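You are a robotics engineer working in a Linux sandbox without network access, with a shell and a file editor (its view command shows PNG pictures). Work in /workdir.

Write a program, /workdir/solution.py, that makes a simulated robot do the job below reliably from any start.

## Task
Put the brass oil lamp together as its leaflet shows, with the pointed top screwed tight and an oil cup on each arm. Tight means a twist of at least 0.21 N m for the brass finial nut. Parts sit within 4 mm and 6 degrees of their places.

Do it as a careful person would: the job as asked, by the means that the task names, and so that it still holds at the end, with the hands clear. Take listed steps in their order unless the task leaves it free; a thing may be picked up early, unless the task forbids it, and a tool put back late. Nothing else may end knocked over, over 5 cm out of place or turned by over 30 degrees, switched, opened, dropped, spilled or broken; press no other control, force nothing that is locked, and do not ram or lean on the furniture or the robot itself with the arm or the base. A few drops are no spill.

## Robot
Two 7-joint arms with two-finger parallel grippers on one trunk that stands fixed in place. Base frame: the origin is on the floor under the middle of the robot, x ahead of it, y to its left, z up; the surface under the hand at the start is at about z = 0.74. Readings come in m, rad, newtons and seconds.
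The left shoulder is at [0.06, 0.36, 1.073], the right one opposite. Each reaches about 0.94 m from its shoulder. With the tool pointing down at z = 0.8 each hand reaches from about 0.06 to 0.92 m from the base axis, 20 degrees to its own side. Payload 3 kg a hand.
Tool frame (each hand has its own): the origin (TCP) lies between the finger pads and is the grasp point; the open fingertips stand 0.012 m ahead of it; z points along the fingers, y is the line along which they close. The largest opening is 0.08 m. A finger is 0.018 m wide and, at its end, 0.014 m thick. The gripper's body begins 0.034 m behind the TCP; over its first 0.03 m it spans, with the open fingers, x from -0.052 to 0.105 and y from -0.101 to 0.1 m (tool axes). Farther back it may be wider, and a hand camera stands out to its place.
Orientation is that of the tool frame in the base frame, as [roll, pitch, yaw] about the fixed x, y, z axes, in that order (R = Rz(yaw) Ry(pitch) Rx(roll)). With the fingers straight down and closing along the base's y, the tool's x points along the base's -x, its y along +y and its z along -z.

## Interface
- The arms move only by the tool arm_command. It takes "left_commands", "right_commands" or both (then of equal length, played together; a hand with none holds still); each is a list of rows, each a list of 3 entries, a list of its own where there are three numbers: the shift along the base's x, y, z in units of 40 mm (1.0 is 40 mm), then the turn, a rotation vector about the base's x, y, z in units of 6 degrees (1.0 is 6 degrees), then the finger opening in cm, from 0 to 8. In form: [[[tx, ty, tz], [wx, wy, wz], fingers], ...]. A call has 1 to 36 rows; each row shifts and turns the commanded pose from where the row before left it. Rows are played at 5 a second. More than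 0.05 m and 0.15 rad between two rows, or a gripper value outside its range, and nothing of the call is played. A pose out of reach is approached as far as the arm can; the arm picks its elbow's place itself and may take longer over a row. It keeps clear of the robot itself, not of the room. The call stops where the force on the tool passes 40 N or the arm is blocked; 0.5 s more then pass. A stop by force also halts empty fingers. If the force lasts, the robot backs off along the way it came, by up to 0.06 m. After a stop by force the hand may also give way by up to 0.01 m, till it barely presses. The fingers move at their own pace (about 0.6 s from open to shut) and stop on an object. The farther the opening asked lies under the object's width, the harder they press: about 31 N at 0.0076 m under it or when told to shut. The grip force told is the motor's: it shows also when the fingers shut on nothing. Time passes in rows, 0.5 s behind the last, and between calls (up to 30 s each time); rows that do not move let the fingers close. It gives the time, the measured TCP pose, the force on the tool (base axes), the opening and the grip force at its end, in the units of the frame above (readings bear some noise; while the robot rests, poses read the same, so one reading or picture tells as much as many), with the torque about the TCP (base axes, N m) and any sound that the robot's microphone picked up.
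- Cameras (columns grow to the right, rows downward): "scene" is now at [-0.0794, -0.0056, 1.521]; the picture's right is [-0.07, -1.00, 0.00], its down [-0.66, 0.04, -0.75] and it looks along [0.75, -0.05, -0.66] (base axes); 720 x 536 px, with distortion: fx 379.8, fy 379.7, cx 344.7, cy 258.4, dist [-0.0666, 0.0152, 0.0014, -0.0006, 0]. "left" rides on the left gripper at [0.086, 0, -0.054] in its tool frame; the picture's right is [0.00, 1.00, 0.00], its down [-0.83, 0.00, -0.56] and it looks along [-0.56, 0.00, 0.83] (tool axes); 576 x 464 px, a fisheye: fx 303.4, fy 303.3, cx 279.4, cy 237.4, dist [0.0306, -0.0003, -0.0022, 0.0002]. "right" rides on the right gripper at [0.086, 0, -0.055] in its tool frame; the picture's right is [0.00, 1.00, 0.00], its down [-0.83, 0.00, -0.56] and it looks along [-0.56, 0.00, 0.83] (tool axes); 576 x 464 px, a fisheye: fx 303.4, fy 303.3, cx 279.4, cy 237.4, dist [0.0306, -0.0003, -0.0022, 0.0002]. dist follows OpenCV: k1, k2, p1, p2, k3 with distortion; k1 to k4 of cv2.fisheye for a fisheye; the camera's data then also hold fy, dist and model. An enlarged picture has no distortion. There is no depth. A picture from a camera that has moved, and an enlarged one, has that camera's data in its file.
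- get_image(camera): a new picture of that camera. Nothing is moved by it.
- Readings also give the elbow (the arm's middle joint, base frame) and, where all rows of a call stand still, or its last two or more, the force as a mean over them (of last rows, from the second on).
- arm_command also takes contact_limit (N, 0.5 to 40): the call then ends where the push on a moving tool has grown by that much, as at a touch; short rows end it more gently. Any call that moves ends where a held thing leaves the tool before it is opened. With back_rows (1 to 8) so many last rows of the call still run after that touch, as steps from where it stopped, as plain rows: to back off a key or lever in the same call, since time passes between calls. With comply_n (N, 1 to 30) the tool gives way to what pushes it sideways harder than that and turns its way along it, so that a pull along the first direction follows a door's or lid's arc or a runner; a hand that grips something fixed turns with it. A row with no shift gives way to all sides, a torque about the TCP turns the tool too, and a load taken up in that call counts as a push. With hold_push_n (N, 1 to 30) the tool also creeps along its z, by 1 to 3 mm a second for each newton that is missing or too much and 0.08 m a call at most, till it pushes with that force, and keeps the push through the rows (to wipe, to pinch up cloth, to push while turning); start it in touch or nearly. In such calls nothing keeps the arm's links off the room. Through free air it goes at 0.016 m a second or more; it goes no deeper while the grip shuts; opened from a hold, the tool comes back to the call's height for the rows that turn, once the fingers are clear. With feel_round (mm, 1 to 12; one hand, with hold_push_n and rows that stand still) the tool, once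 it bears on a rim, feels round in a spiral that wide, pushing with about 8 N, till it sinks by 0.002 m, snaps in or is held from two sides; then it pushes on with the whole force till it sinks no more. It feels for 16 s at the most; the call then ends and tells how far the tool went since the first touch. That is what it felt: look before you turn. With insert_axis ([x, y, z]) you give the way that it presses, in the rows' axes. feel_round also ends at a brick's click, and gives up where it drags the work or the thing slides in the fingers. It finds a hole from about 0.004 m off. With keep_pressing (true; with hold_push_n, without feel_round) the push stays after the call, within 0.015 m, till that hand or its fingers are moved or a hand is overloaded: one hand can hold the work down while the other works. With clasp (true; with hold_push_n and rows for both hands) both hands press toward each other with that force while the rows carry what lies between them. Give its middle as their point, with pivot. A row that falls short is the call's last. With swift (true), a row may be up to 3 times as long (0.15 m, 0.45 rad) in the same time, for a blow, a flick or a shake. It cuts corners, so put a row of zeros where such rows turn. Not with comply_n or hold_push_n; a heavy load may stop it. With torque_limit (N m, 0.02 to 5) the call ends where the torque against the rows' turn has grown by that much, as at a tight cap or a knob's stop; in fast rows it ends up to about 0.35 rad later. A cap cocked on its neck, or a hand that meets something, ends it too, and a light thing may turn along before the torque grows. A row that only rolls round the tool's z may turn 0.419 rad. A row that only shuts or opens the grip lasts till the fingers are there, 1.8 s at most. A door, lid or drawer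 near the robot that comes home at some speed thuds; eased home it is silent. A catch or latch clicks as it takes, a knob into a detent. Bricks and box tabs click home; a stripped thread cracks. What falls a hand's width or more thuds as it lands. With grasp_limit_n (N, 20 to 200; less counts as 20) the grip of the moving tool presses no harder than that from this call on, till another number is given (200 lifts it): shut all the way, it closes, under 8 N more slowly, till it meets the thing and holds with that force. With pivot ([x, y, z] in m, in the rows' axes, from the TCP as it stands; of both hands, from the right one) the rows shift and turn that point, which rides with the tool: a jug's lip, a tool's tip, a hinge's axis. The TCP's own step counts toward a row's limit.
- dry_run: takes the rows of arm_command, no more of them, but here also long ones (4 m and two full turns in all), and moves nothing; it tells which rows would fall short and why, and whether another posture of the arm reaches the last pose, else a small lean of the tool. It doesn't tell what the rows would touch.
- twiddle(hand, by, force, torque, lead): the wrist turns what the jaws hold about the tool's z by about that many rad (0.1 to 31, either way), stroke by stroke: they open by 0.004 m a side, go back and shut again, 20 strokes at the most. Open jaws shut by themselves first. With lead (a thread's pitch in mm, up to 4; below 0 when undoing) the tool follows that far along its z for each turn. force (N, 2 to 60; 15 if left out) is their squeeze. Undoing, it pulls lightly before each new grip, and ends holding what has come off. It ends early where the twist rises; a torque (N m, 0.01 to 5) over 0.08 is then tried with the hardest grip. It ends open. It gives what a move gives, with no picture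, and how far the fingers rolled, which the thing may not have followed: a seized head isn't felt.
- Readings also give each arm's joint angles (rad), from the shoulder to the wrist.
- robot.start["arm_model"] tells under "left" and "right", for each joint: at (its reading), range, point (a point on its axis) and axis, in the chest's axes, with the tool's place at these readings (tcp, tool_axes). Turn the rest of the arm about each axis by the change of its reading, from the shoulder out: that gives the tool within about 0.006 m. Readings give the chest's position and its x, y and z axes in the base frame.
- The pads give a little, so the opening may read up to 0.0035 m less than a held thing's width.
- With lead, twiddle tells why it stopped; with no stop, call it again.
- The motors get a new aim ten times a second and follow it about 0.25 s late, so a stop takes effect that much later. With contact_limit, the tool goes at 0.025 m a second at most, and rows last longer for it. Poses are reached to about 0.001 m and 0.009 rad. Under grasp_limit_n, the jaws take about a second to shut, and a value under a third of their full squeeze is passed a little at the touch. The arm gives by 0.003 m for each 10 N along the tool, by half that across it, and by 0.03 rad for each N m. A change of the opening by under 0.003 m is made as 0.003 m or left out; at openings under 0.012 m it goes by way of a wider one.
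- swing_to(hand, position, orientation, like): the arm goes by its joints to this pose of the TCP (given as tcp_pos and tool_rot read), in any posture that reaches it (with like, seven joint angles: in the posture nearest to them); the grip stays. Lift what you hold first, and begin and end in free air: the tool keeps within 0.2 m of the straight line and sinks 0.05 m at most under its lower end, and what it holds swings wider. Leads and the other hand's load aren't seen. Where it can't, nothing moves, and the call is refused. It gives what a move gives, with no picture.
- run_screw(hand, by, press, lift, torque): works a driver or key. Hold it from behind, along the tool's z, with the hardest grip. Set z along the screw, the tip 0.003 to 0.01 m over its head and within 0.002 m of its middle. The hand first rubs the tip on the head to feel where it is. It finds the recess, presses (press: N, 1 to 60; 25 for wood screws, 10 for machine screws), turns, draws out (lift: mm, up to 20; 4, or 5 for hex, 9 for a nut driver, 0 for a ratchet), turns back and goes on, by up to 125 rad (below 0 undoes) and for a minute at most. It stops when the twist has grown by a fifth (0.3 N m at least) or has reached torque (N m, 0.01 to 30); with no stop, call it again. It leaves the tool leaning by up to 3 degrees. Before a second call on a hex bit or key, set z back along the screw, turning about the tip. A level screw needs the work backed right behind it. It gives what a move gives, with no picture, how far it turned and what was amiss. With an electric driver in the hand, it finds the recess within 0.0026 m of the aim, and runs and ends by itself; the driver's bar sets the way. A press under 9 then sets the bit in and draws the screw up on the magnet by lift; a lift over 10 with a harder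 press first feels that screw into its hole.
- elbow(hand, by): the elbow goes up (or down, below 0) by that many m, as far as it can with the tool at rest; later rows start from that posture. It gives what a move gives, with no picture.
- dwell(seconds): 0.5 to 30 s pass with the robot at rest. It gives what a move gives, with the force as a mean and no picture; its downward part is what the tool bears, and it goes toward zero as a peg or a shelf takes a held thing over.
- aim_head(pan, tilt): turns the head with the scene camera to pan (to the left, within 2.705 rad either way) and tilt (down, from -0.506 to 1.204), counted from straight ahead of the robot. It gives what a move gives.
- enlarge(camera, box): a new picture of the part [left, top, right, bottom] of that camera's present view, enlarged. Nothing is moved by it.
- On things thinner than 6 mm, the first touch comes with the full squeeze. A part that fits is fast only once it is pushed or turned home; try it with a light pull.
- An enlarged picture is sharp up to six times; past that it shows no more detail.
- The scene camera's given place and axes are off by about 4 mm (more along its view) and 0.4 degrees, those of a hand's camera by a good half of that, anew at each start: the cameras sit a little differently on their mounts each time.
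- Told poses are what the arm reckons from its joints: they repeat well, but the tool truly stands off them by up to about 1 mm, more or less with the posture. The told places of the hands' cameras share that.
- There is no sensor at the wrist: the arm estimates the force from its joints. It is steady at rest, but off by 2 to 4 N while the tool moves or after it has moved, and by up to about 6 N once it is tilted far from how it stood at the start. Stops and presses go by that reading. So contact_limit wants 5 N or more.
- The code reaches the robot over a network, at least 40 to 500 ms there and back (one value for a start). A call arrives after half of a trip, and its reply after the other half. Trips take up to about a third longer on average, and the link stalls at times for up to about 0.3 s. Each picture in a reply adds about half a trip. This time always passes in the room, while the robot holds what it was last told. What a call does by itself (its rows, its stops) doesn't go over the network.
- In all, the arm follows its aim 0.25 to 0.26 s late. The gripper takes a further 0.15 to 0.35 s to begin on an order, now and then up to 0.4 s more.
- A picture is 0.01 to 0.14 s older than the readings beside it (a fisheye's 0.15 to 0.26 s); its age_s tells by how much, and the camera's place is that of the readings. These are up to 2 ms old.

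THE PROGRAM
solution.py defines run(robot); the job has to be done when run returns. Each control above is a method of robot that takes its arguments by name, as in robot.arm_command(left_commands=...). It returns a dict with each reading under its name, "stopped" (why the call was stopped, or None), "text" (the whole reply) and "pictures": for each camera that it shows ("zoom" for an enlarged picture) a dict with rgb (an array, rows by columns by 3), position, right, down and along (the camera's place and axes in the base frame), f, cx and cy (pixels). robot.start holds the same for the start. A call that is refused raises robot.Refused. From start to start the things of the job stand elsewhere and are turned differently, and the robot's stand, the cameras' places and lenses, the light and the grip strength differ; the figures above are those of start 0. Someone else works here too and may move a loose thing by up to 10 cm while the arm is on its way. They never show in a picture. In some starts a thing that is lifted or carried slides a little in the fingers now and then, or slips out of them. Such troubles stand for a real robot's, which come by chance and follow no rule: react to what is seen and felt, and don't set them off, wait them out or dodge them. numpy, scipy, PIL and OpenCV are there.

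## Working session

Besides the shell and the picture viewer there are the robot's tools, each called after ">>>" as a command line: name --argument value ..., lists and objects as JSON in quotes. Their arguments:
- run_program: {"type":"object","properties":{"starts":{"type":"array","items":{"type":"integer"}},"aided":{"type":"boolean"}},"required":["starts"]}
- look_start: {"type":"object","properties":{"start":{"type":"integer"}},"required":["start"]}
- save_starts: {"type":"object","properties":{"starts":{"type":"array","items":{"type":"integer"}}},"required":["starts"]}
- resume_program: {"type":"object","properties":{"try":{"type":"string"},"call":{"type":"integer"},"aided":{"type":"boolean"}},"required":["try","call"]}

Start 0 reads:
time_s: 0.0
left_tcp_pos: [0.4913, 0.2545, 1.0738]
left_tool_rot: [3.142, 0.0, 3.141]
left_contact_force: [0.0, 0.0, 0.0]
left_ft_torque: [0.0, 0.0, 0.0]
left_finger_gap: 0.0799
left_grip_force: 0.0
left_joint angles: [0.11, -0.316, 0.122, 2.402, 0.044, 1.054, 0.204]
left_elbow: [0.039, 0.3518, 1.3989]
right_tcp_pos: [0.6116, -0.155, 1.0907]
right_tool_rot: [-3.142, 0.002, -3.142]
right_contact_force: [0.0, 0.0, 0.0]
right_ft_torque: [0.0, 0.0, 0.0]
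right_finger_gap: 0.0799
right_grip_force: 0.1
right_joint angles: [0.269, 0.108, 0.091, 1.881, -0.01, 1.15, 0.363]
right_elbow: [0.1699, -0.322, 1.3781]
chest position: [-0.0001, -0.0002, 1.0728]
chest axes: [[1.0, -0.0004, 0.0], [0.0004, 1.0, 0.0], [0.0, 0.0, 1.0]]
head pan, tilt: [-0.066, 0.728]
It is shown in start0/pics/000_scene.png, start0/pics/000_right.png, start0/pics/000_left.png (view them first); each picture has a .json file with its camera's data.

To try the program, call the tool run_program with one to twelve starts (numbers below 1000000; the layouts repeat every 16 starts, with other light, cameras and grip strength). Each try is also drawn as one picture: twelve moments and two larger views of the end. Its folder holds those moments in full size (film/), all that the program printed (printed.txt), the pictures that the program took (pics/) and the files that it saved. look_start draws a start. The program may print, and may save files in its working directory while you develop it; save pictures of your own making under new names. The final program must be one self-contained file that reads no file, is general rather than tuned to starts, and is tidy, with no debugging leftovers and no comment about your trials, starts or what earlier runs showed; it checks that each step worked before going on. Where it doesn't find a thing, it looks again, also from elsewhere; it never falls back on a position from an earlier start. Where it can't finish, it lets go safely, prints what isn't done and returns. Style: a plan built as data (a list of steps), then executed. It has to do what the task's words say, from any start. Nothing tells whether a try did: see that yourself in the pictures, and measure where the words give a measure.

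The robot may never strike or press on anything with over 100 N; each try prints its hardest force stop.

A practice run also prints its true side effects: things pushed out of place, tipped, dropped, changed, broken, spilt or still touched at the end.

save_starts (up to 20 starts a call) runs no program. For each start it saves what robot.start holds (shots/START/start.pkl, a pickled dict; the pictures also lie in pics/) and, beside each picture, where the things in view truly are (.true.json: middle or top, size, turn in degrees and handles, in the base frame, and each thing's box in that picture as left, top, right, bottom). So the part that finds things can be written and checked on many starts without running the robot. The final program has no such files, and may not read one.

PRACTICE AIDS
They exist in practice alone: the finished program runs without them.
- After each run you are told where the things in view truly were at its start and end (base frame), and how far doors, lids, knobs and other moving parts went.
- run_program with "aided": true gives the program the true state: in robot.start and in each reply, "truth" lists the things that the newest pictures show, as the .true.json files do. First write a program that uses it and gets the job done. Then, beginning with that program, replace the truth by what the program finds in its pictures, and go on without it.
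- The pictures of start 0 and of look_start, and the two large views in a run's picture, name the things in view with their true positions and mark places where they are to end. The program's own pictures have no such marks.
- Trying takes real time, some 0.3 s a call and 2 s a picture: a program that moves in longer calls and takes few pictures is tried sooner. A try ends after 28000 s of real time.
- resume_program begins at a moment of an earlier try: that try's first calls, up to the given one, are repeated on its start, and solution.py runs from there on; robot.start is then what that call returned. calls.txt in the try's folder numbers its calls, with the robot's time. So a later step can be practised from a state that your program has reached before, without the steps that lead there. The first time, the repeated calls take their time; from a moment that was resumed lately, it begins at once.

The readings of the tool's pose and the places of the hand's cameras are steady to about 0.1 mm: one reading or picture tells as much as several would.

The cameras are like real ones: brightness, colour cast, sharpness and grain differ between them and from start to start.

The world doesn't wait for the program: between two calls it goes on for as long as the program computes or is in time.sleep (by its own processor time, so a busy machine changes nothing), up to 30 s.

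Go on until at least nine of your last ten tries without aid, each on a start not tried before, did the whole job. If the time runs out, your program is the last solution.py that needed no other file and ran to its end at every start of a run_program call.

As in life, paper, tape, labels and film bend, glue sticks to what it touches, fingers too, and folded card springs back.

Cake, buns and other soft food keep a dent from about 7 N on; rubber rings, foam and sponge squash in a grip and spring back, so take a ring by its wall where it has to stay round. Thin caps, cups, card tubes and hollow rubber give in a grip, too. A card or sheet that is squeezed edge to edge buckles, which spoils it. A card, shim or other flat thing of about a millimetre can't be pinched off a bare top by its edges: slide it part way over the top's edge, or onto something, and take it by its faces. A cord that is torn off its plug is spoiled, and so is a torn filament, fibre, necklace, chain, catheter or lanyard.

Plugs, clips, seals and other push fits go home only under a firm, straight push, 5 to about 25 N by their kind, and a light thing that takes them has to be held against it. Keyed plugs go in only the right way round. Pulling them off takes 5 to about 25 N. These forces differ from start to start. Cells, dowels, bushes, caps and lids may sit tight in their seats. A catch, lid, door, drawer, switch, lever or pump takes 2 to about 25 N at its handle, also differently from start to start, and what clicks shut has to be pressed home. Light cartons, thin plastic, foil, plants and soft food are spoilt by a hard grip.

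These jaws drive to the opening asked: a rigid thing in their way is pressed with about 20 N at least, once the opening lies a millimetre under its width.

```bash
cd /workdir; ls -laR . | head -50; cat start0/pics/*.json; nproc; python3 -c "import cv2,sys;print(cv2.__version__,sys.version)"
```

```text
.:
total 16
drwxr-xr-x  4 agent agent 4096 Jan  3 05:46 .
drwxr-xr-x 22 root  root  4096 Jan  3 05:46 ..
drwxr-xr-x  2 agent agent 4096 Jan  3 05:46 pics
drwxr-xr-x  3 agent agent 4096 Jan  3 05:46 start0

./pics:
total 8
drwxr-xr-x 2 agent agent 4096 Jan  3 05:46 .
drwxr-xr-x 4 agent agent 4096 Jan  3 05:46 ..

./start0:
total 12
drwxr-xr-x 3 agent agent 4096 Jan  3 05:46 .
drwxr-xr-x 4 agent agent 4096 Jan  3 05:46 ..
drwxr-xr-x 2 agent agent 4096 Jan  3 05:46 pics

./start0/pics:
total 1184
drwxr-xr-x 2 agent agent   4096 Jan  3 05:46 .
drwxr-xr-x 3 agent agent   4096 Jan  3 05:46 ..
-rw-r--r-- 1 agent agent    272 Jan  1  1970 000_left.json
-rw-r--r-- 1 agent agent 349736 Jan  1  1970 000_left.png
-rw-r--r-- 1 agent agent    275 Jan  1  1970 000_right.json
-rw-r--r-- 1 agent agent 319202 Jan  1  1970 000_right.png
-rw-r--r-- 1 agent agent    278 Jan  1  1970 000_scene.json
-rw-r--r-- 1 agent agent 517509 Jan  1  1970 000_scene.png
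{"position": [0.4051, 0.2555, 1.1287], "right": [-0.0006, 1.0, -0.0021], "down": [0.8271, 0.0017, 0.562], "along": [0.562, -0.0014, -0.8271], "f": 303.4, "cx": 279.4, "cy": 237.4, "fy": 303.3, "dist": [0.0306, -0.0003, -0.0022, 0.0002], "model": "fisheye", "age_s": 0.209}{"position": [0.5263, -0.1538, 1.1436], "right": [-0.0005, 1.0, -0.0013], "down": [0.8264, 0.0012, 0.5631], "along": [0.5631, -0.0007, -0.8264], "f": 303.4, "cx": 279.4, "cy": 237.4, "fy": 303.3, "dist": [0.0306, -0.0003, -0.0022, 0.0002], "model": "fisheye", "age_s": 0.237}{"position": [-0.0794, -0.0056, 1.521], "right": [-0.067, -0.9977, 0.0], "down": [-0.6632, 0.0446, -0.7471], "along": [0.7454, -0.0501, -0.6647], "f": 379.8, "cx": 344.7, "cy": 258.4, "fy": 379.7, "dist": [-0.0666, 0.0152, 0.0014, -0.0006, 0], "model": "radial", "age_s": 0.042}2
4.12.0 3.13.15 (main, Aug  5 2026, 12:25:43) [GCC 15.3.0]
```

View /workdir/start0/pics/000_scene.png

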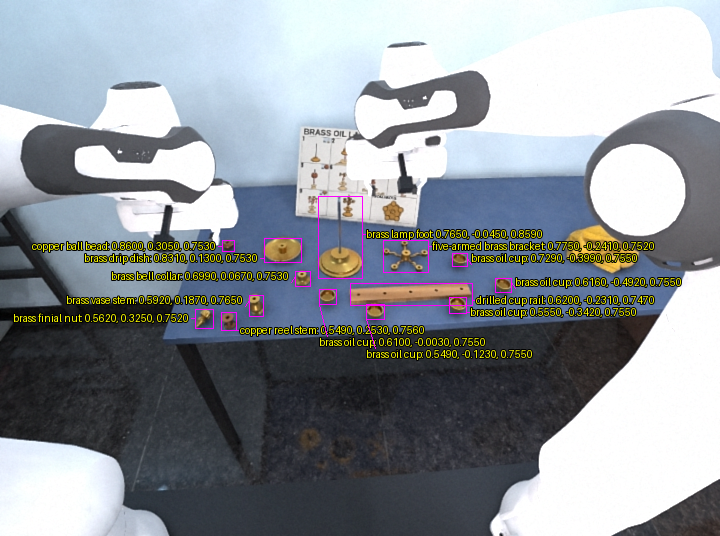

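View /workdir/start0/pics/000_right.png

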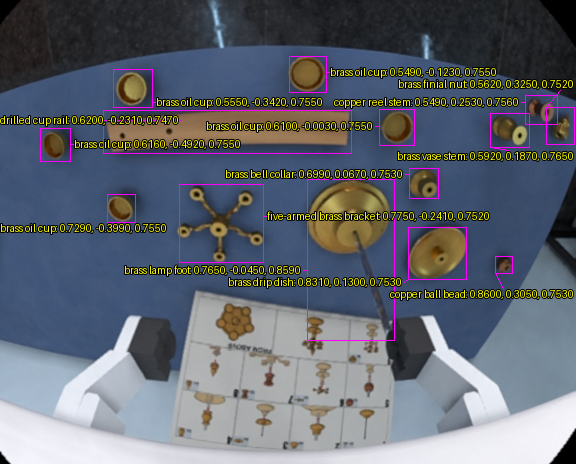

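View /workdir/start0/pics/000_left.png

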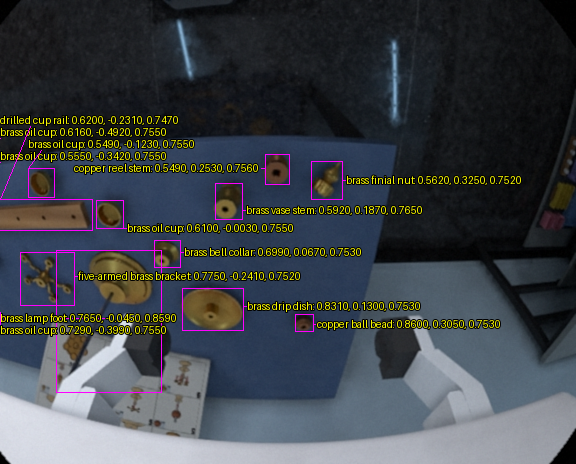

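>>> save_starts --starts '[0,1,2,3,4,5,6,7,8,9,10,11,12,13,14,15]'

```text
shots/0: start.pkl, pics/000_scene.true.json, pics/000_right.true.json, pics/000_left.true.json
shots/1: start.pkl, pics/000_scene.true.json, pics/000_right.true.json, pics/000_left.true.json
shots/2: start.pkl, pics/000_scene.true.json, pics/000_right.true.json, pics/000_left.true.json
shots/3: start.pkl, pics/000_scene.true.json, pics/000_right.true.json, pics/000_left.true.json
shots/4: start.pkl, pics/000_scene.true.json, pics/000_right.true.json, pics/000_left.true.json
shots/5: start.pkl, pics/000_scene.true.json, pics/000_right.true.json, pics/000_left.true.json
shots/6: start.pkl, pics/000_scene.true.json, pics/000_right.true.json, pics/000_left.true.json
shots/7: start.pkl, pics/000_scene.true.json, pics/000_right.true.json, pics/000_left.true.json
shots/8: start.pkl, pics/000_scene.true.json, pics/000_right.true.json, pics/000_left.true.json
shots/9: start.pkl, pics/000_scene.true.json, pics/000_right.true.json, pics/000_left.true.json
shots/10: start.pkl, pics/000_scene.true.json, pics/000_right.true.json, pics/000_left.true.json
shots/11: start.pkl, pics/000_scene.true.json, pics/000_right.true.json, pics/000_left.true.json
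shots/12: start.pkl, pics/000_scene.true.json, pics/000_right.true.json, pics/000_left.true.json
shots/13: start.pkl, pics/000_scene.true.json, pics/000_right.true.json, pics/000_left.true.json
shots/14: start.pkl, pics/000_scene.true.json, pics/000_right.true.json, pics/000_left.true.json
shots/15: start.pkl, pics/000_scene.true.json, pics/000_right.true.json, pics/000_left.true.json
```

```bash
cd /workdir; ls shots/0/pics; cat shots/0/pics/000_scene.true.json; python3 -c "
import pickle,pprint
d=pickle.load(open('shots/0/start.pkl','rb'))
for k,v in d.items():
    if k=='pictures':
        for c,p in v.items(): print(c,{a:(b if a!='rgb' else b.shape) for a,b in p.items()})
    else: print(k,repr(v))
"; pip list 2>/dev/null; free -g
```

```text
000_left.json
000_left.png
000_left.true.json
000_right.json
000_right.png
000_right.true.json
000_scene.json
000_scene.png
000_scene.true.json
{"time_s": 0.0, "things": [{"name": "brass lamp foot", "centre": [0.765, -0.045, 0.859], "size": [0.132, 0.132, 0.238], "yaw": 180.0, "tilt": 0, "foot_top_z": [0.74, 0.978], "box": [318, 196, 362, 278]}, {"name": "brass bell collar", "centre": [0.699, 0.067, 0.753], "size": [0.046, 0.046, 0.026], "yaw": 27.0, "tilt": 0, "foot_top_z": [0.74, 0.766], "box": [295, 271, 310, 286]}, {"name": "brass drip dish", "centre": [0.831, 0.13, 0.753], "size": [0.116, 0.113, 0.026], "yaw": -160.0, "tilt": 0, "foot_top_z": [0.74, 0.766], "box": [264, 238, 301, 262]}, {"name": "brass vase stem", "centre": [0.592, 0.187, 0.765], "size": [0.037, 0.037, 0.05], "yaw": -59.0, "tilt": 0, "foot_top_z": [0.74, 0.79], "box": [249, 295, 263, 316]}, {"name": "copper ball bead", "centre": [0.86, 0.305, 0.753], "size": [0.034, 0.034, 0.026], "yaw": -3.0, "tilt": 0, "foot_top_z": [0.74, 0.766], "box": [222, 240, 234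, 251]}, {"name": "five-armed brass bracket", "centre": [0.775, -0.241, 0.752], "size": [0.136, 0.13, 0.024], "yaw": -25.0, "tilt": 0, "foot_top_z": [0.74, 0.764], "box": [383, 240, 428, 272]}, {"name": "copper reel stem", "centre": [0.549, 0.253, 0.756], "size": [0.03, 0.03, 0.032], "yaw": 105.0, "tilt": 0, "foot_top_z": [0.74, 0.772], "box": [221, 312, 236, 330]}, {"name": "brass oil cup", "centre": [0.61, -0.003, 0.755], "size": [0.042, 0.042, 0.03], "yaw": -160.0, "tilt": 0, "foot_top_z": [0.74, 0.77], "box": [319, 289, 336, 304]}, {"name": "brass oil cup", "centre": [0.555, -0.342, 0.755], "size": [0.042, 0.042, 0.03], "yaw": 90.0, "tilt": 0, "foot_top_z": [0.74, 0.77], "box": [449, 297, 466, 313]}, {"name": "brass oil cup", "centre": [0.549, -0.123, 0.755], "size": [0.042, 0.042, 0.03], "yaw": 147.0, "tilt": 0, "foot_top_z": [0.74, 0.77], "box": [366, 304, 384, 319]}, {"name": "brass oil cup", "centre": [0.616, -0.492, 0.755], "size": [0.042, 0.042, 0.03], "yaw": -25.0, "tilt": 0, "foot_top_z": [0.74, 0.77], "box": [495, 278, 511, 292]}, {"name": "brass oil cup", "centre": [0.729, -0.399, 0.755], "size": [0.042, 0.042, 0.03], "yaw": 37.0, "tilt": 0, "foot_top_z": [0.74, 0.77], "box": [452, 253, 467, 266]}, {"name": "brass finial nut", "centre": [0.562, 0.325, 0.752], "size": [0.03, 0.03, 0.052], "yaw": 144.0, "tilt": 106, "foot_top_z": [0.73, 0.773], "box": [195, 309, 213, 328]}, {"name": "drilled cup rail", "centre": [0.62, -0.231, 0.747], "size": [0.332, 0.044, 0.014], "yaw": -90.0, "tilt": 0, "foot_top_z": [0.74, 0.754], "box": [350, 283, 472, 305]}]}stopped None
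text 'time_s: 0.0\nleft_tcp_pos: [0.4913, 0.2545, 1.0738]\nleft_tool_rot: [3.142, 0.0, 3.141]\nleft_contact_force: [0.0, 0.0, 0.0]\nleft_ft_torque: [0.0, 0.0, 0.0]\nleft_finger_gap: 0.0799\nleft_grip_force: 0.0\nleft_joint angles: [0.11, -0.316, 0.122, 2.402, 0.044, 1.054, 0.204]\nleft_elbow: [0.039, 0.3518, 1.3989]\nright_tcp_pos: [0.6116, -0.155, 1.0907]\nright_tool_rot: [-3.142, 0.002, -3.142]\nright_contact_force: [0.0, 0.0, 0.0]\nright_ft_torque: [0.0, 0.0, 0.0]\nright_finger_gap: 0.0799\nright_grip_force: 0.1\nright_joint angles: [0.269, 0.108, 0.091, 1.881, -0.01, 1.15, 0.363]\nright_elbow: [0.1699, -0.322, 1.3781]\nchest position: [-0.0001, -0.0002, 1.0728]\nchest axes: [[1.0, -0.0004, 0.0], [0.0004, 1.0, 0.0], [0.0, 0.0, 1.0]]\nhead pan, tilt: [-0.066, 0.728]'
time_s 0.0
left_tcp_pos [0.4913, 0.2545, 1.0738]
left_tool_rot [3.142, 0.0, 3.141]
left_contact_force [0.0, 0.0, 0.0]
left_ft_torque [0.0, 0.0, 0.0]
left_finger_gap 0.0799
left_grip_force 0.0
left_joint angles [0.11, -0.316, 0.122, 2.402, 0.044, 1.054, 0.204]
left_elbow [0.039, 0.3518, 1.3989]
right_tcp_pos [0.6116, -0.155, 1.0907]
right_tool_rot [-3.142, 0.002, -3.142]
right_contact_force [0.0, 0.0, 0.0]
right_ft_torque [0.0, 0.0, 0.0]
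right_finger_gap 0.0799
right_grip_force 0.1
right_joint angles [0.269, 0.108, 0.091, 1.881, -0.01, 1.15, 0.363]
right_elbow [0.1699, -0.322, 1.3781]
chest position [-0.0001, -0.0002, 1.0728]
chest axes [[1.0, -0.0004, 0.0], [0.0004, 1.0, 0.0], [0.0, 0.0, 1.0]]
head pan, tilt [-0.066, 0.728]
scene {'position': array([-0.0794, -0.0056,  1.521 ]), 'right': array([-0.067 , -0.9977,  0.    ]), 'down': array([-0.6632,  0.0446, -0.7471]), 'along': array([ 0.7454, -0.0501, -0.6647]), 'f': 379.8, 'cx': 344.7, 'cy': 258.4, 'fy': 379.7, 'dist': array([-0.0666,  0.0152,  0.0014, -0.0006,  0.    ]), 'model': 'radial', 'age_s': 0.042, 'rgb': (536, 720, 3)}
right {'position': array([ 0.5263, -0.1538,  1.1436]), 'right': array([-5.0e-04,  1.0e+00, -1.3e-03]), 'down': array([0.8264, 0.0012, 0.5631]), 'along': array([ 5.631e-01, -7.000e-04, -8.264e-01]), 'f': 303.4, 'cx': 279.4, 'cy': 237.4, 'fy': 303.3, 'dist': array([ 0.0306, -0.0003, -0.0022,  0.0002]), 'model': 'fisheye', 'age_s': 0.237, 'rgb': (464, 576, 3)}
left {'position': array([0.4051, 0.2555, 1.1287]), 'right': array([-6.0e-04,  1.0e+00, -2.1e-03]), 'down': array([0.8271, 0.0017, 0.562 ]), 'along': array([ 0.562 , -0.0014, -0.8271]), 'f': 303.4, 'cx': 279.4, 'cy': 237.4, 'fy': 303.3, 'dist': array([ 0.0306, -0.0003, -0.0022,  0.0002]), 'model': 'fisheye', 'age_s': 0.209, 'rgb': (464, 576, 3)}
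arm_model {'left': {'at': [0.10961, -0.31538, 0.1227, 2.40105, 0.04398, 1.054, 0.20438], 'range': [[-2.86234, 2.86234], [-1.72788, 1.72788], [-2.86234, 2.86234], [0.10472, 3.03687], [-2.86234, 2.86234], [-0.57596, 3.12414], [-3.64774, 2.07694]], 'point': [[0.06, 0.36, 0.0], [0.06, 0.36, 0.0], [-0.0374, 0.3707, 0.3004], [0.0388, 0.3522, 0.3258], [0.4049, 0.2725, 0.2078], [0.4049, 0.2725, 0.2078], [0.491, 0.2546, 0.1008]], 'axis': [[0.0, 0.0, -1.0], [0.1093, 0.994, 0.0], [0.3083, -0.0339, -0.9507], [0.2241, 0.9738, 0.038], [-0.8513, 0.1767, 0.494], [0.203, 0.9792, -0.0003], [0.0, 0.0003, 1.0]], 'slides': [False, False, False, False, False, False, False], 'tcp': [0.491, 0.2546, 0.0008], 'tool_axes': [[-1.0, 0.0, 0.0], [0.0, 1.0, -0.0003], [0.0, -0.0003, -1.0]]}, 'right': {'at': [0.26861, 0.10804, 0.09093, 1.88216, -0.01082, 1.15035, 0.36338], 'range': [[-2.86234, 2.86234], [-1.72788, 1.72788], [-2.86234, 2.86234], [0.10472, 3.03687], [-2.86234, 2.86234], [-0.57596, 3.12414], [-3.64774, 2.07694]], 'point': [[0.06, -0.36, 0.0], [0.06, -0.36, 0.0], [0.0929, -0.351, 0.3142], [0.1696, -0.3221, 0.3053], [0.5292, -0.1863, 0.2244], [0.5292, -0.1863, 0.2244], [0.6116, -0.155, 0.1176]], 'axis': [[0.0, 0.0, 1.0], [-0.2653, 0.9642, 0.0], [0.104, 0.0286, 0.9942], [-0.3512, 0.9362, 0.0098], [0.8539, 0.3246, -0.4068], [-0.3554, 0.9347, -0.0001], [0.0014, 0.0004, -1.0]], 'slides': [False, False, False, False, False, False, False], 'tcp': [0.6118, -0.1549, 0.0176], 'tool_axes': [[-1.0, 0.0001, -0.0014], [0.0001, 1.0, 0.0004], [0.0014, 0.0004, -1.0]]}}
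               total        used        free      shared  buff/cache   available
Mem:               3           0           3           0           0           3
Swap:              0           0           0
```

```bash
cd /workdir; mkdir -p w; python3 -c "
import pickle,numpy as np,cv2
for g in range(4):
    ims=[pickle.load(open(f'shots/{i}/start.pkl','rb'))['pictures']['scene']['rgb'] for i in range(4*g,4*g+4)]
    m=np.vstack([np.hstack(ims[:2]),np.hstack(ims[2:])])
    cv2.imwrite(f'w/sc{g}.png',m[:,:,::-1])
"
```

```text
(no output)
```

View /workdir/w/sc0.png

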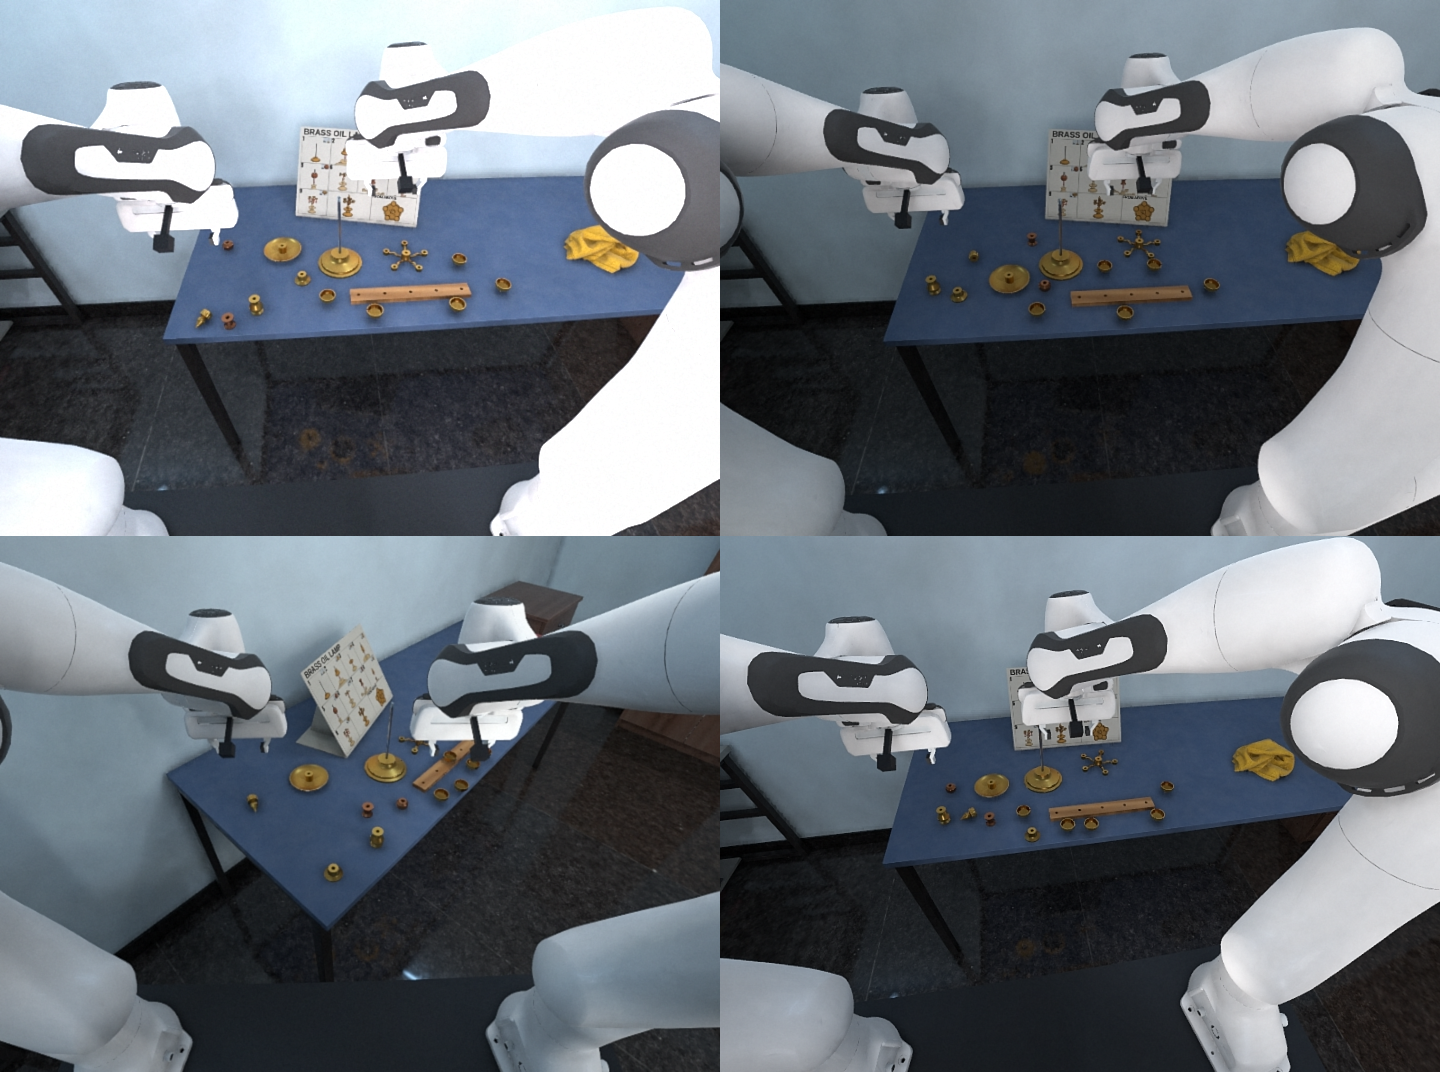

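View /workdir/w/sc1.png

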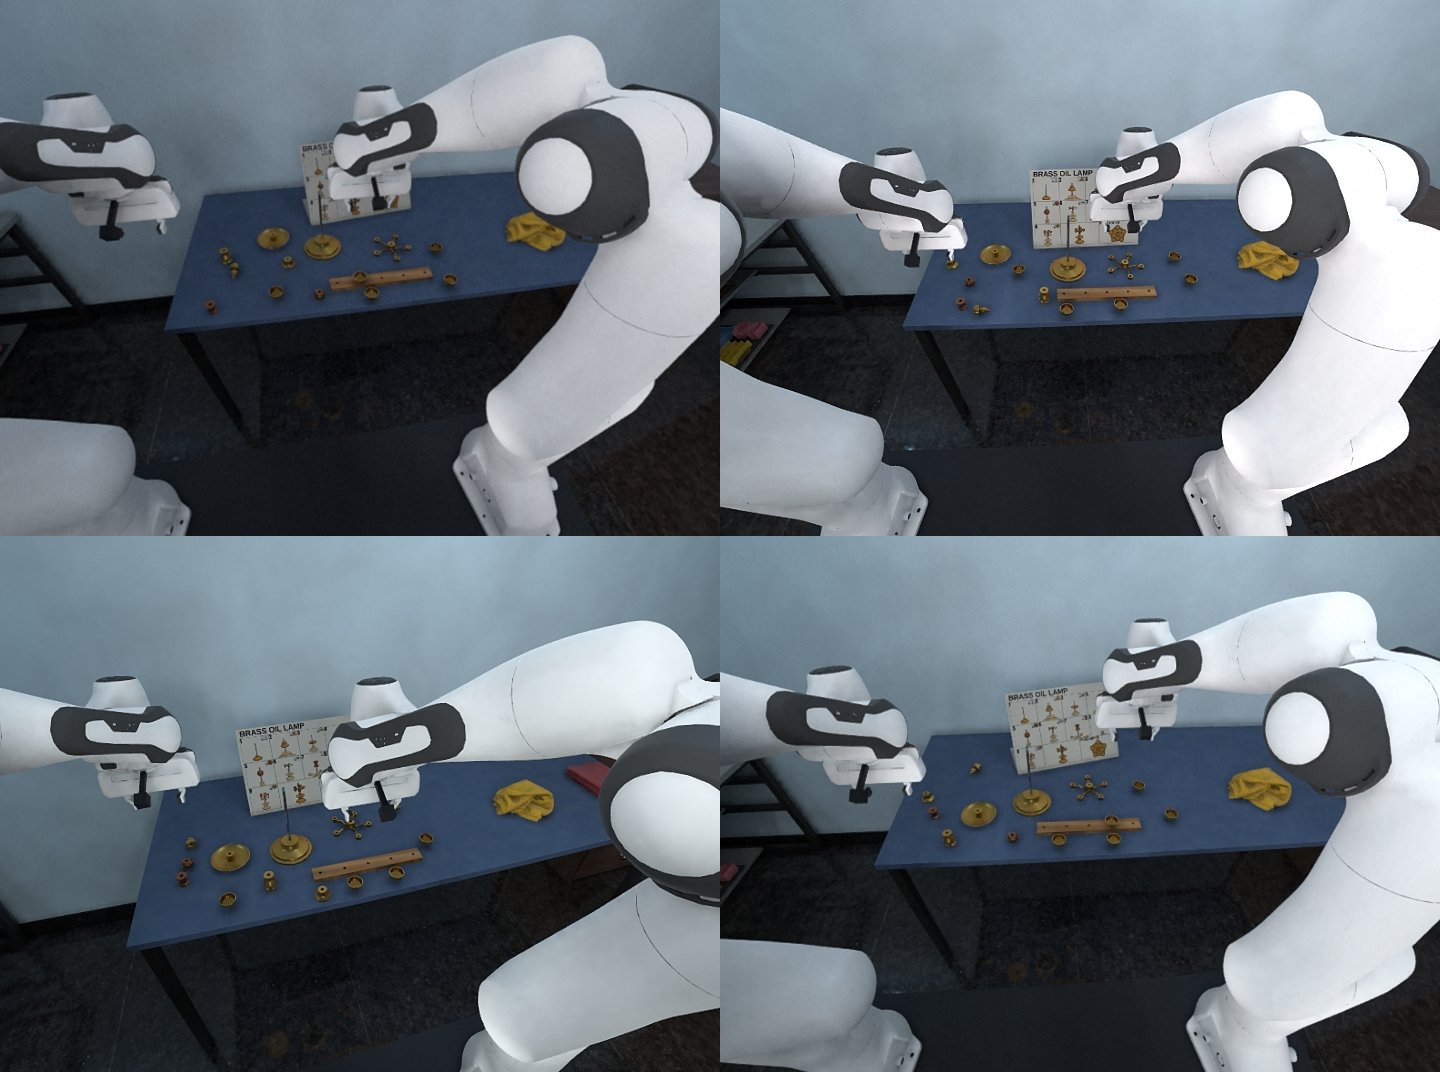

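```bash
cd /workdir; cat > w/tr.py <<'E'
import json,pickle
def truth(i):
    T=[]
    for c in ['scene','left','right']:
        for t in json.load(open(f'/workdir/shots/{i}/pics/000_{c}.true.json'))['things']:
            if not any(u['name']==t['name'] and u['centre']==t['centre'] for u in T): T.append(t)
    return T
E
cd w; python3 -c "
from tr import *
for i in range(16):
    d=pickle.load(open(f'../shots/{i}/start.pkl','rb'))
    print('==',i,d['left_tcp_pos'],d['right_tcp_pos'],d['chest position'],d['head pan, tilt'])
    s=''
    for t in truth(i):
        n=t['name'].replace('brass ','b').replace('copper ','c').replace(' ','')
        s+=' %s(%d,%d|%s|t%d)'%(n,t['centre'][0]*1000,t['centre'][1]*1000,','.join(str(int(round(x*1000))) for x in t['size'][::2]),t['tilt']) if 'oil cup' not in t['name'] else ' cup(%d,%d,%d|t%d)'%(t['centre'][0]*1000,t['centre'][1]*1000,t['centre'][2]*1000,t['tilt'])
        if 'foot' in n: s+='z%s'%t['foot_top_z']
    print(s)
"
```

```text
== 0 [0.4913, 0.2545, 1.0738] [0.6116, -0.155, 1.0907] [-0.0001, -0.0002, 1.0728] [-0.066, 0.728]
 blampfoot(765,-45|132,238|t0)z[0.74, 0.978] bbellcollar(699,67|46,26|t0) bdripdish(831,130|116,26|t0) bvasestem(592,187|37,50|t0) cballbead(860,305|34,26|t0) five-armedbbracket(775,-241|136,24|t0) creelstem(549,253|30,32|t0) cup(610,-3,755|t0) cup(555,-342,755|t0) cup(549,-123,755|t0) cup(616,-492,755|t0) cup(729,-399,755|t0) bfinialnut(562,325|30,52|t106) drilledcuprail(620,-231|332,14|t0)
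== 1 [0.6227, 0.2697, 1.0294] [0.6592, -0.2014, 1.0653] [0.0001, 0.0002, 1.073] [-0.059, 0.733]
 blampfoot(765,-45|132,238|t0)z[0.74, 0.978] bbellcollar(656,246|46,26|t0) bdripdish(708,106|116,26|t0) bvasestem(681,317|37,50|t0) cballbead(669,5|34,26|t0) five-armedbbracket(837,-305|136,24|t0) creelstem(875,41|30,32|t0) cup(573,28,755|t0) cup(725,-171,755|t0) cup(721,-318,755|t0) cup(546,-199,755|t0) cup(628,-459,755|t0) bfinialnut(820,222|30,52|t102) drilledcuprail(620,-231|332,14|t0)
== 2 [0.5592, 0.2005, 1.0179] [0.4946, -0.2454, 1.0543] [0.0, -0.0, 1.0732] [-0.038, 0.794]
 blampfoot(793,-156|132,238|t0)z[0.74, 0.978] bbellcollar(413,9|46,26|t0) bdripdish(747,81|116,26|t0) bvasestem(502,-103|37,50|t0) cballbead(628,-185|34,26|t0) five-armedbbracket(918,-284|136,24|t0) creelstem(604,-86|30,32|t0) cup(780,-426,755|t0) cup(686,-365,755|t0) cup(814,-361,758|t0) cup(648,-298,755|t0) cup(838,-481,755|t0) bfinialnut(638,232|30,52|t102)
== 3 [0.52, 0.2396, 1.08] [0.5546, -0.1107, 1.0898] [-0.0, -0.0, 1.073] [-0.152, 0.766]
 blampfoot(794,-62|132,238|t0)z[0.74, 0.978] bbellcollar(551,-5|46,26|t0) bdripdish(782,113|116,26|t0) bvasestem(653,259|37,50|t0) cballbead(786,250|34,26|t0) five-armedbbracket(845,-272|136,24|t0) creelstem(622,117|30,32|t0) cup(556,-111,755|t0) cup(669,-462,755|t0) cup(631,14,755|t0) cup(553,-386,755|t0) cup(548,-180,755|t0) bfinialnut(654,186|30,52|t102) drilledcuprail(620,-231|332,14|t0)
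== 4 [0.5303, 0.3486, 1.0844] [0.6031, -0.1815, 1.0433] [0.0, 0.0, 1.073] [-0.148, 0.759]
 blampfoot(800,-68|132,238|t0)z[0.74, 0.978] bbellcollar(731,56|46,26|t0) bdripdish(870,108|116,26|t0) bvasestem(781,267|37,50|t0) cballbead(571,-36|34,26|t0) five-armedbbracket(763,-312|136,24|t0) creelstem(565,287|30,32|t0) cup(588,94,755|t0) cup(611,-168,758|t0) cup(541,-191,755|t0) cup(558,-449,755|t0) cup(712,-458,755|t0) bfinialnut(713,235|30,52|t102) drilledcuprail(611,-240|332,14|t0)
== 5 [0.54, 0.3106, 0.9999] [0.6518, -0.2104, 0.9967] [-0.0, 0.0001, 1.0732] [-0.047, 0.723]
 blampfoot(750,-57|132,238|t0)z[0.74, 0.978] bbellcollar(790,375|46,26|t0) bdripdish(838,216|116,26|t0) bvasestem(606,27|37,50|t0) cballbead(687,288|34,26|t0) five-armedbbracket(755,-263|136,24|t0) creelstem(586,295|30,32|t0) cup(730,118,755|t0) cup(555,-215,755|t0) cup(542,-43,755|t0) cup(778,-461,755|t0) cup(657,-481,755|t0) bfinialnut(562,226|30,52|t102) drilledcuprail(620,-181|332,14|t0) oillampleaflet(975,-136|420,265|t0)
== 6 [0.6612, 0.2206, 1.0499] [0.491, -0.2316, 1.0551] [-0.0001, 0.0001, 1.073] [-0.264, 0.621]
 blampfoot(749,-70|132,238|t0)z[0.74, 0.978] bbellcollar(550,-128|46,26|t0) bdripdish(754,113|116,26|t0) bvasestem(617,6|37,50|t0) cballbead(756,239|34,26|t0) five-armedbbracket(812,-283|136,24|t0) creelstem(692,246|30,32|t0) cup(577,119,755|t0) cup(660,-486,755|t0) cup(850,-454,755|t0) cup(550,-343,755|t0) cup(548,-220,755|t0) bfinialnut(858,239|30,52|t102) drilledcuprail(620,-281|332,14|t0)
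== 7 [0.4979, 0.3657, 1.0393] [0.6422, -0.2325, 1.0702] [0.0003, -0.0001, 1.073] [-0.056, 0.723]
 blampfoot(753,53|132,238|t0)z[0.74, 0.978] bbellcollar(798,426|46,26|t0) bdripdish(701,230|116,26|t0) bvasestem(586,304|37,50|t0) cballbead(587,110|34,26|t0) five-armedbbracket(817,-154|136,24|t0) creelstem(707,380|30,32|t0) cup(557,-31,755|t0) cup(551,-197,755|t0) cup(642,-404,755|t0) cup(623,-202,758|t0) cup(792,-331,755|t0) bfinialnut(943,280|30,52|t102) drilledcuprail(623,-130|332,14|t0)
== 8 [0.6583, 0.2199, 0.9971] [0.5399, -0.2046, 1.0404] [0.0001, 0.0, 1.0731] [-0.12, 0.759]
 blampfoot(780,-29|132,238|t0)z[0.74, 0.978] bbellcollar(714,295|46,26|t0) bdripdish(904,140|116,26|t0) bvasestem(735,193|37,50|t0) cballbead(565,162|34,26|t0) five-armedbbracket(754,-235|136,24|t0) creelstem(539,-3|30,32|t0) cup(780,-382,755|t0) cup(633,46,755|t0) cup(558,-425,755|t0) cup(582,-502,755|t0) cup(688,-480,755|t0) bfinialnut(763,107|30,52|t102) drilledcuprail(620,-281|332,14|t0)
== 9 [0.5807, 0.3088, 1.0201] [0.6399, -0.1704, 1.0916] [-0.0, 0.0001, 1.0731] [0.108, 0.75]
 blampfoot(748,14|132,238|t0)z[0.74, 0.978] bbellcollar(671,266|46,26|t0) bdripdish(787,207|116,26|t0) bvasestem(590,161|37,50|t0) cballbead(946,388|34,26|t0) five-armedbbracket(747,-250|136,24|t0) creelstem(684,396|30,32|t0) cup(559,-191,755|t0) cup(574,97,755|t0) cup(551,-275,755|t0) cup(776,-116,755|t0) cup(697,-119,755|t0) bfinialnut(741,317|30,52|t102) drilledcuprail(620,-131|332,14|t0)
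== 10 [0.5538, 0.1503, 1.0835] [0.5267, -0.2138, 1.0544] [0.0001, 0.0001, 1.073] [-0.141, 0.724]
 blampfoot(760,-94|132,238|t0)z[0.74, 0.978] bbellcollar(681,274|46,26|t0) bdripdish(848,86|116,26|t0) bvasestem(621,55|37,50|t0) cballbead(886,210|34,26|t0) five-armedbbracket(854,-279|136,24|t0) creelstem(743,178|30,32|t0) cup(549,-124,755|t0) cup(543,-369,755|t0) cup(584,-529,755|t0) cup(730,-523,755|t0) cup(691,-389,755|t0) bfinialnut(631,168|30,52|t102) drilledcuprail(620,-281|332,14|t0)
== 11 [0.4897, 0.3774, 1.0768] [0.4072, -0.0532, 1.0653] [0.0001, -0.0001, 1.073] [-0.019, 0.726]
 blampfoot(754,64|132,238|t0)z[0.74, 0.978] bbellcollar(550,95|46,26|t0) bdripdish(918,229|116,26|t0) bvasestem(652,179|37,50|t0) cballbead(726,218|34,26|t0) five-armedbbracket(739,-113|136,24|t0) creelstem(664,296|30,32|t0) cup(623,21,758|t0) cup(638,95,755|t0) cup(550,3,755|t0) cup(754,-309,755|t0) cup(543,-283,755|t0) bfinialnut(740,428|30,52|t102) drilledcuprail(626,-123|332,14|t0)
== 12 [0.546, 0.2367, 1.0015] [0.53, -0.1938, 1.067] [0.0001, 0.0001, 1.0729] [-0.061, 0.749]
 blampfoot(735,-5|132,238|t0)z[0.74, 0.978] bbellcollar(591,66|46,26|t0) bdripdish(819,167|116,26|t0) bvasestem(623,162|37,50|t0) cballbead(868,274|34,26|t0) five-armedbbracket(757,-261|136,24|t0) creelstem(729,211|30,32|t0) cup(712,108,755|t0) cup(542,-264,755|t0) cup(553,-200,755|t0) cup(616,-240,758|t0) cup(846,-67,755|t0) bfinialnut(551,226|30,52|t102) drilledcuprail(617,-168|332,14|t0)
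== 13 [0.5271, 0.338, 1.0006] [0.6346, -0.1692, 1.0961] [0.0, 0.0, 1.0731] [-0.026, 0.766]
 blampfoot(776,-76|132,238|t0)z[0.74, 0.978] bbellcollar(643,-19|46,26|t0) bdripdish(870,144|116,26|t0) bvasestem(578,204|37,50|t0) cballbead(716,164|34,26|t0) five-armedbbracket(758,-252|136,24|t0) creelstem(867,301|30,32|t0) cup(591,60,755|t0) cup(567,-21,755|t0) cup(620,-262,758|t0) cup(537,-317,755|t0) cup(740,-386,755|t0) bfinialnut(691,284|30,52|t102) drilledcuprail(620,-262|332,14|t0)
== 14 [0.6331, 0.214, 1.0803] [0.5158, -0.272, 1.0759] [-0.0, -0.0, 1.0731] [-0.119, 0.73]
 blampfoot(781,-106|132,238|t0)z[0.74, 0.978] bbellcollar(674,254|46,26|t0) bdripdish(655,83|116,26|t0) bvasestem(786,7|37,50|t0) cballbead(843,156|34,26|t0) five-armedbbracket(744,-308|136,24|t0) creelstem(681,-158|30,32|t0) cup(674,-85,755|t0) cup(604,-95,755|t0) cup(560,-281,755|t0) cup(546,-431,755|t0) cup(793,-434,755|t0) bfinialnut(748,237|30,52|t102) drilledcuprail(620,-331|332,14|t0)
== 15 [0.5678, 0.2242, 0.9903] [0.637, -0.2667, 1.0526] [-0.0, 0.0001, 1.073] [-0.073, 0.728]
 blampfoot(744,-74|132,238|t0)z[0.74, 0.978] bbellcollar(686,71|46,26|t0) bdripdish(891,126|116,26|t0) bvasestem(591,143|37,50|t0) cballbead(724,251|34,26|t0) five-armedbbracket(762,-342|136,24|t0) creelstem(811,284|30,32|t0) cup(723,-194,755|t0) cup(861,-227,755|t0) cup(632,-224,758|t0) cup(554,-85,755|t0) cup(617,-441,755|t0) bfinialnut(766,89|30,52|t102) drilledcuprail(632,-224|332,14|t0)
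```

```bash
cd /workdir; cat > solution.py <<'E'
import numpy as np, pickle
def run(robot):
    s=robot.start
    print(s.get('truth'))
    n=8
    def rows(h,t):
        d=(np.array(t)-s[h+'_tcp_pos'])/n/0.04
        return [[d.tolist(),[0,0,0],8]]*n
    n=12
    r=robot.arm_command(left_commands=rows('left',[0.45,0.5,1.1]),right_commands=rows('right',[0.4,-0.6,1.1]))
    print(r['text']); print(r.keys(), r['pictures'].keys())
    P=[]
    for box in ([280,110,440,230],[290,120,370,180],[350,120,430,180],[290,170,370,230],[350,170,430,230],[180,230,300,340],[280,180,400,300],[370,230,490,320]):
        r=robot.enlarge(camera='scene',box=box)
        P.append(r['pictures'])
    print(r['text']); print({k:(v if k!='rgb' else v.shape) for k,v in r['pictures']['zoom'].items()})
    pickle.dump(P,open('p.pkl','wb'))
E
```

```text
(no output)
```

>>> run_program --starts '[0]' --aided true

```text
start 0: the program ran to its end; ended at 5 s after 9 calls; force stops 0; side effects: none; picture: runs/002_start0/film.png
truly, at the start (base frame, m): brass lamp foot middle [0.765, -0.045, 0.859], turned 180.0 degrees; brass bell collar middle [0.699, 0.067, 0.753], turned 27.0 degrees; brass drip dish middle [0.831, 0.13, 0.753], turned -160.0 degrees; brass vase stem middle [0.592, 0.187, 0.765], turned -59.0 degrees; copper ball bead middle [0.86, 0.305, 0.753], turned -3.0 degrees; five-armed brass bracket middle [0.775, -0.241, 0.752], turned -25.0 degrees; copper reel stem middle [0.549, 0.253, 0.756], turned 105.0 degrees; brass oil cup middle [0.61, -0.003, 0.755], turned -160.0 degrees; brass oil cup middle [0.555, -0.342, 0.755], turned 90.0 degrees; brass oil cup middle [0.549, -0.123, 0.755], turned 147.0 degrees; brass oil cup middle [0.616, -0.492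, 0.755], turned -25.0 degrees; brass oil cup middle [0.729, -0.399, 0.755], turned 37.0 degrees; brass finial nut middle [0.562, 0.325, 0.752], turned 144.0 degrees; drilled cup rail middle [0.62, -0.231, 0.747], turned -90.0 degrees
truly, at the end (base frame, m): brass lamp foot middle [0.765, -0.045, 0.859], turned 180.0 degrees; brass bell collar middle [0.699, 0.067, 0.753], turned 27.0 degrees; brass drip dish middle [0.831, 0.13, 0.753], turned -160.0 degrees; brass vase stem middle [0.592, 0.187, 0.765], turned -59.0 degrees; copper ball bead middle [0.86, 0.305, 0.753], turned -3.0 degrees; five-armed brass bracket middle [0.775, -0.241, 0.752], turned -25.0 degrees; copper reel stem middle [0.549, 0.253, 0.756], turned 105.0 degrees; brass oil cup middle [0.61, -0.003, 0.755], turned -160.0 degrees; brass oil cup middle [0.555, -0.342, 0.755], turned 90.0 degrees; brass oil cup middle [0.549, -0.123, 0.755], turned 147.0 degrees; brass oil cup middle [0.616, -0.492, 0.755], turned -25.0 degrees; brass oil cup middle [0.729, -0.399, 0.755], turned 37.0 degrees; brass finial nut middle [0.562, 0.325, 0.752], turned 144.0 degrees
ilt': 0, 'foot_top_z': [0.74, 0.77]}, {'name': 'brass oil cup', 'centre': [0.549, -0.123, 0.755], 'size': [0.042, 0.042, 0.03], 'yaw': 147.0, 'tilt': 0, 'foot_top_z': [0.74, 0.77]}, {'name': 'brass oil cup', 'centre': [0.616, -0.492, 0.755], 'size': [0.042, 0.042, 0.03], 'yaw': -25.0, 'tilt': 0, 'foot_top_z': [0.74, 0.77]}, {'name': 'brass oil cup', 'centre': [0.729, -0.399, 0.755], 'size': [0.042, 0.042, 0.03], 'yaw': 37.0, 'tilt': 0, 'foot_top_z': [0.74, 0.77]}, {'name': 'brass finial nut', 'centre': [0.562, 0.325, 0.752], 'size': [0.03, 0.03, 0.052], 'yaw': 144.0, 'tilt': 106, 'foot_top_z': [0.73, 0.773]}, {'name': 'drilled cup rail',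 'centre': [0.62, -0.231, 0.747], 'size': [0.332, 0.044, 0.014], 'yaw': -90.0, 'tilt': 0, 'foot_top_z': [0.74, 0.754]}]
time_s: 3.8
left_tcp_pos: [0.4502, 0.5009, 1.1]
left_tool_rot: [3.142, 0.0, 3.141]
left_contact_force: [0.2, -0.3, -1.0]
left_ft_torque: [0.05, -0.05, -0.11]
left_finger_gap: 0.0799
left_grip_force: 0.1
left_joint angles: [-0.106, -0.438, -0.218, 2.435, -0.101, 1.138, -0.262]
left_elbow: [-0.0029, 0.3712, 1.393]
right_tcp_pos: [0.4013, -0.5997, 1.0999]
right_tool_rot: [-3.142, 0.002, -3.142]
right_contact_force: [0.7, -0.4, -0.3]
right_ft_torque: [0.24, 0.07, 0.06]
right_finger_gap: 0.0799
right_grip_force: 0.0
right_joint angles: [-0.141, -0.464, -0.422, 2.426, -0.202, 1.15, -0.44]
right_elbow: [-0.018, -0.383, 1.389]
left joints allow a turn about the tool's z of: [4.189, -3.316]
right joints allow a turn about the tool's z of: [2.793, -3.84]
chest position: [-0.0002, -0.0002, 1.0728]
chest axes: [[1.0, 0.0, 0.0001], [0.0, 1.0, 0.0], [-0.0001, 0.0, 1.0]]
head pan, tilt: [-0.066, 0.728]
dict_keys(['stopped', 'text', 'time_s', 'left_tcp_pos', 'left_tool_rot', 'left_contact_force', 'left_ft_torque', 'left_finger_gap', 'left_grip_force', 'left_joint angles', 'left_elbow', 'right_tcp_pos', 'right_tool_rot', 'right_contact_force', 'right_ft_torque', 'right_finger_gap', 'right_grip_force', 'right_joint angles', 'right_elbow', "left joints allow a turn about the tool's z of", "right joints allow a turn about the tool's z of", 'chest position', 'chest axes', 'head pan, tilt', 'truth', 'pictures']) dict_keys([])
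5.92 times; it has an f, cx and cy of its own
{'position': array([-0.0794, -0.0057,  1.521 ]), 'right': array([-0.0666, -0.9978,  0.    ]), 'down': array([-0.6632,  0.0443, -0.7471]), 'along': array([ 0.7454, -0.0498, -0.6647]), 'f': 2247.0, 'cx': -149.8, 'cy': 171.2, 'age_s': 0.048, 'rgb': (540, 720, 3)}
```

```bash
cd /workdir; ls -R runs/002_start0; cat runs/002_start0/calls.txt; python3 -c "
import pickle,numpy as np,cv2
P=pickle.load(open('runs/002_start0/p.pkl','rb'))
print([p['zoom']['rgb'].shape for p in P])
ims=[cv2.resize(p['zoom']['rgb'],(720,540)) for p in P]
for g in range(2):
    a=[ims[1:5],[ims[0]]+ims[5:]][g]
    cv2.imwrite(f'w/z{g}.png',np.vstack([np.hstack(a[:2]),np.hstack(a[2:])])[:,:,::-1])
"
```

```text
runs/002_start0:
calls.txt
film
film.png
p.pkl
pics
printed.txt
solution.py

runs/002_start0/film:
00_0s.png
01_0s.png
02_0s.png
03_5s.png
04_5s.png
05_5s.png
06_5s.png
07_5s.png
08_5s.png
09_5s.png
10_5s.png
11_5s.png

runs/002_start0/pics:
000_left.json
000_left.png
000_right.json
000_right.png
000_scene.json
000_scene.png
002_zoom.json
002_zoom.png
003_zoom.json
003_zoom.png
004_zoom.json
004_zoom.png
005_zoom.json
005_zoom.png
006_zoom.json
006_zoom.png
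007_zoom.json
007_zoom.png
008_zoom.json
008_zoom.png
009_zoom.json
009_zoom.png
1 3.8 s arm_command
2 3.9 s enlarge
3 4.1 s enlarge
4 4.2 s enlarge
5 4.4 s enlarge
6 4.6 s enlarge
7 4.8 s enlarge
8 5.0 s enlarge
9 5.2 s enlarge
[(540, 720, 3), (540, 720, 3), (540, 720, 3), (540, 720, 3), (540, 720, 3), (540, 720, 3), (540, 720, 3), (540, 720, 3)]
```

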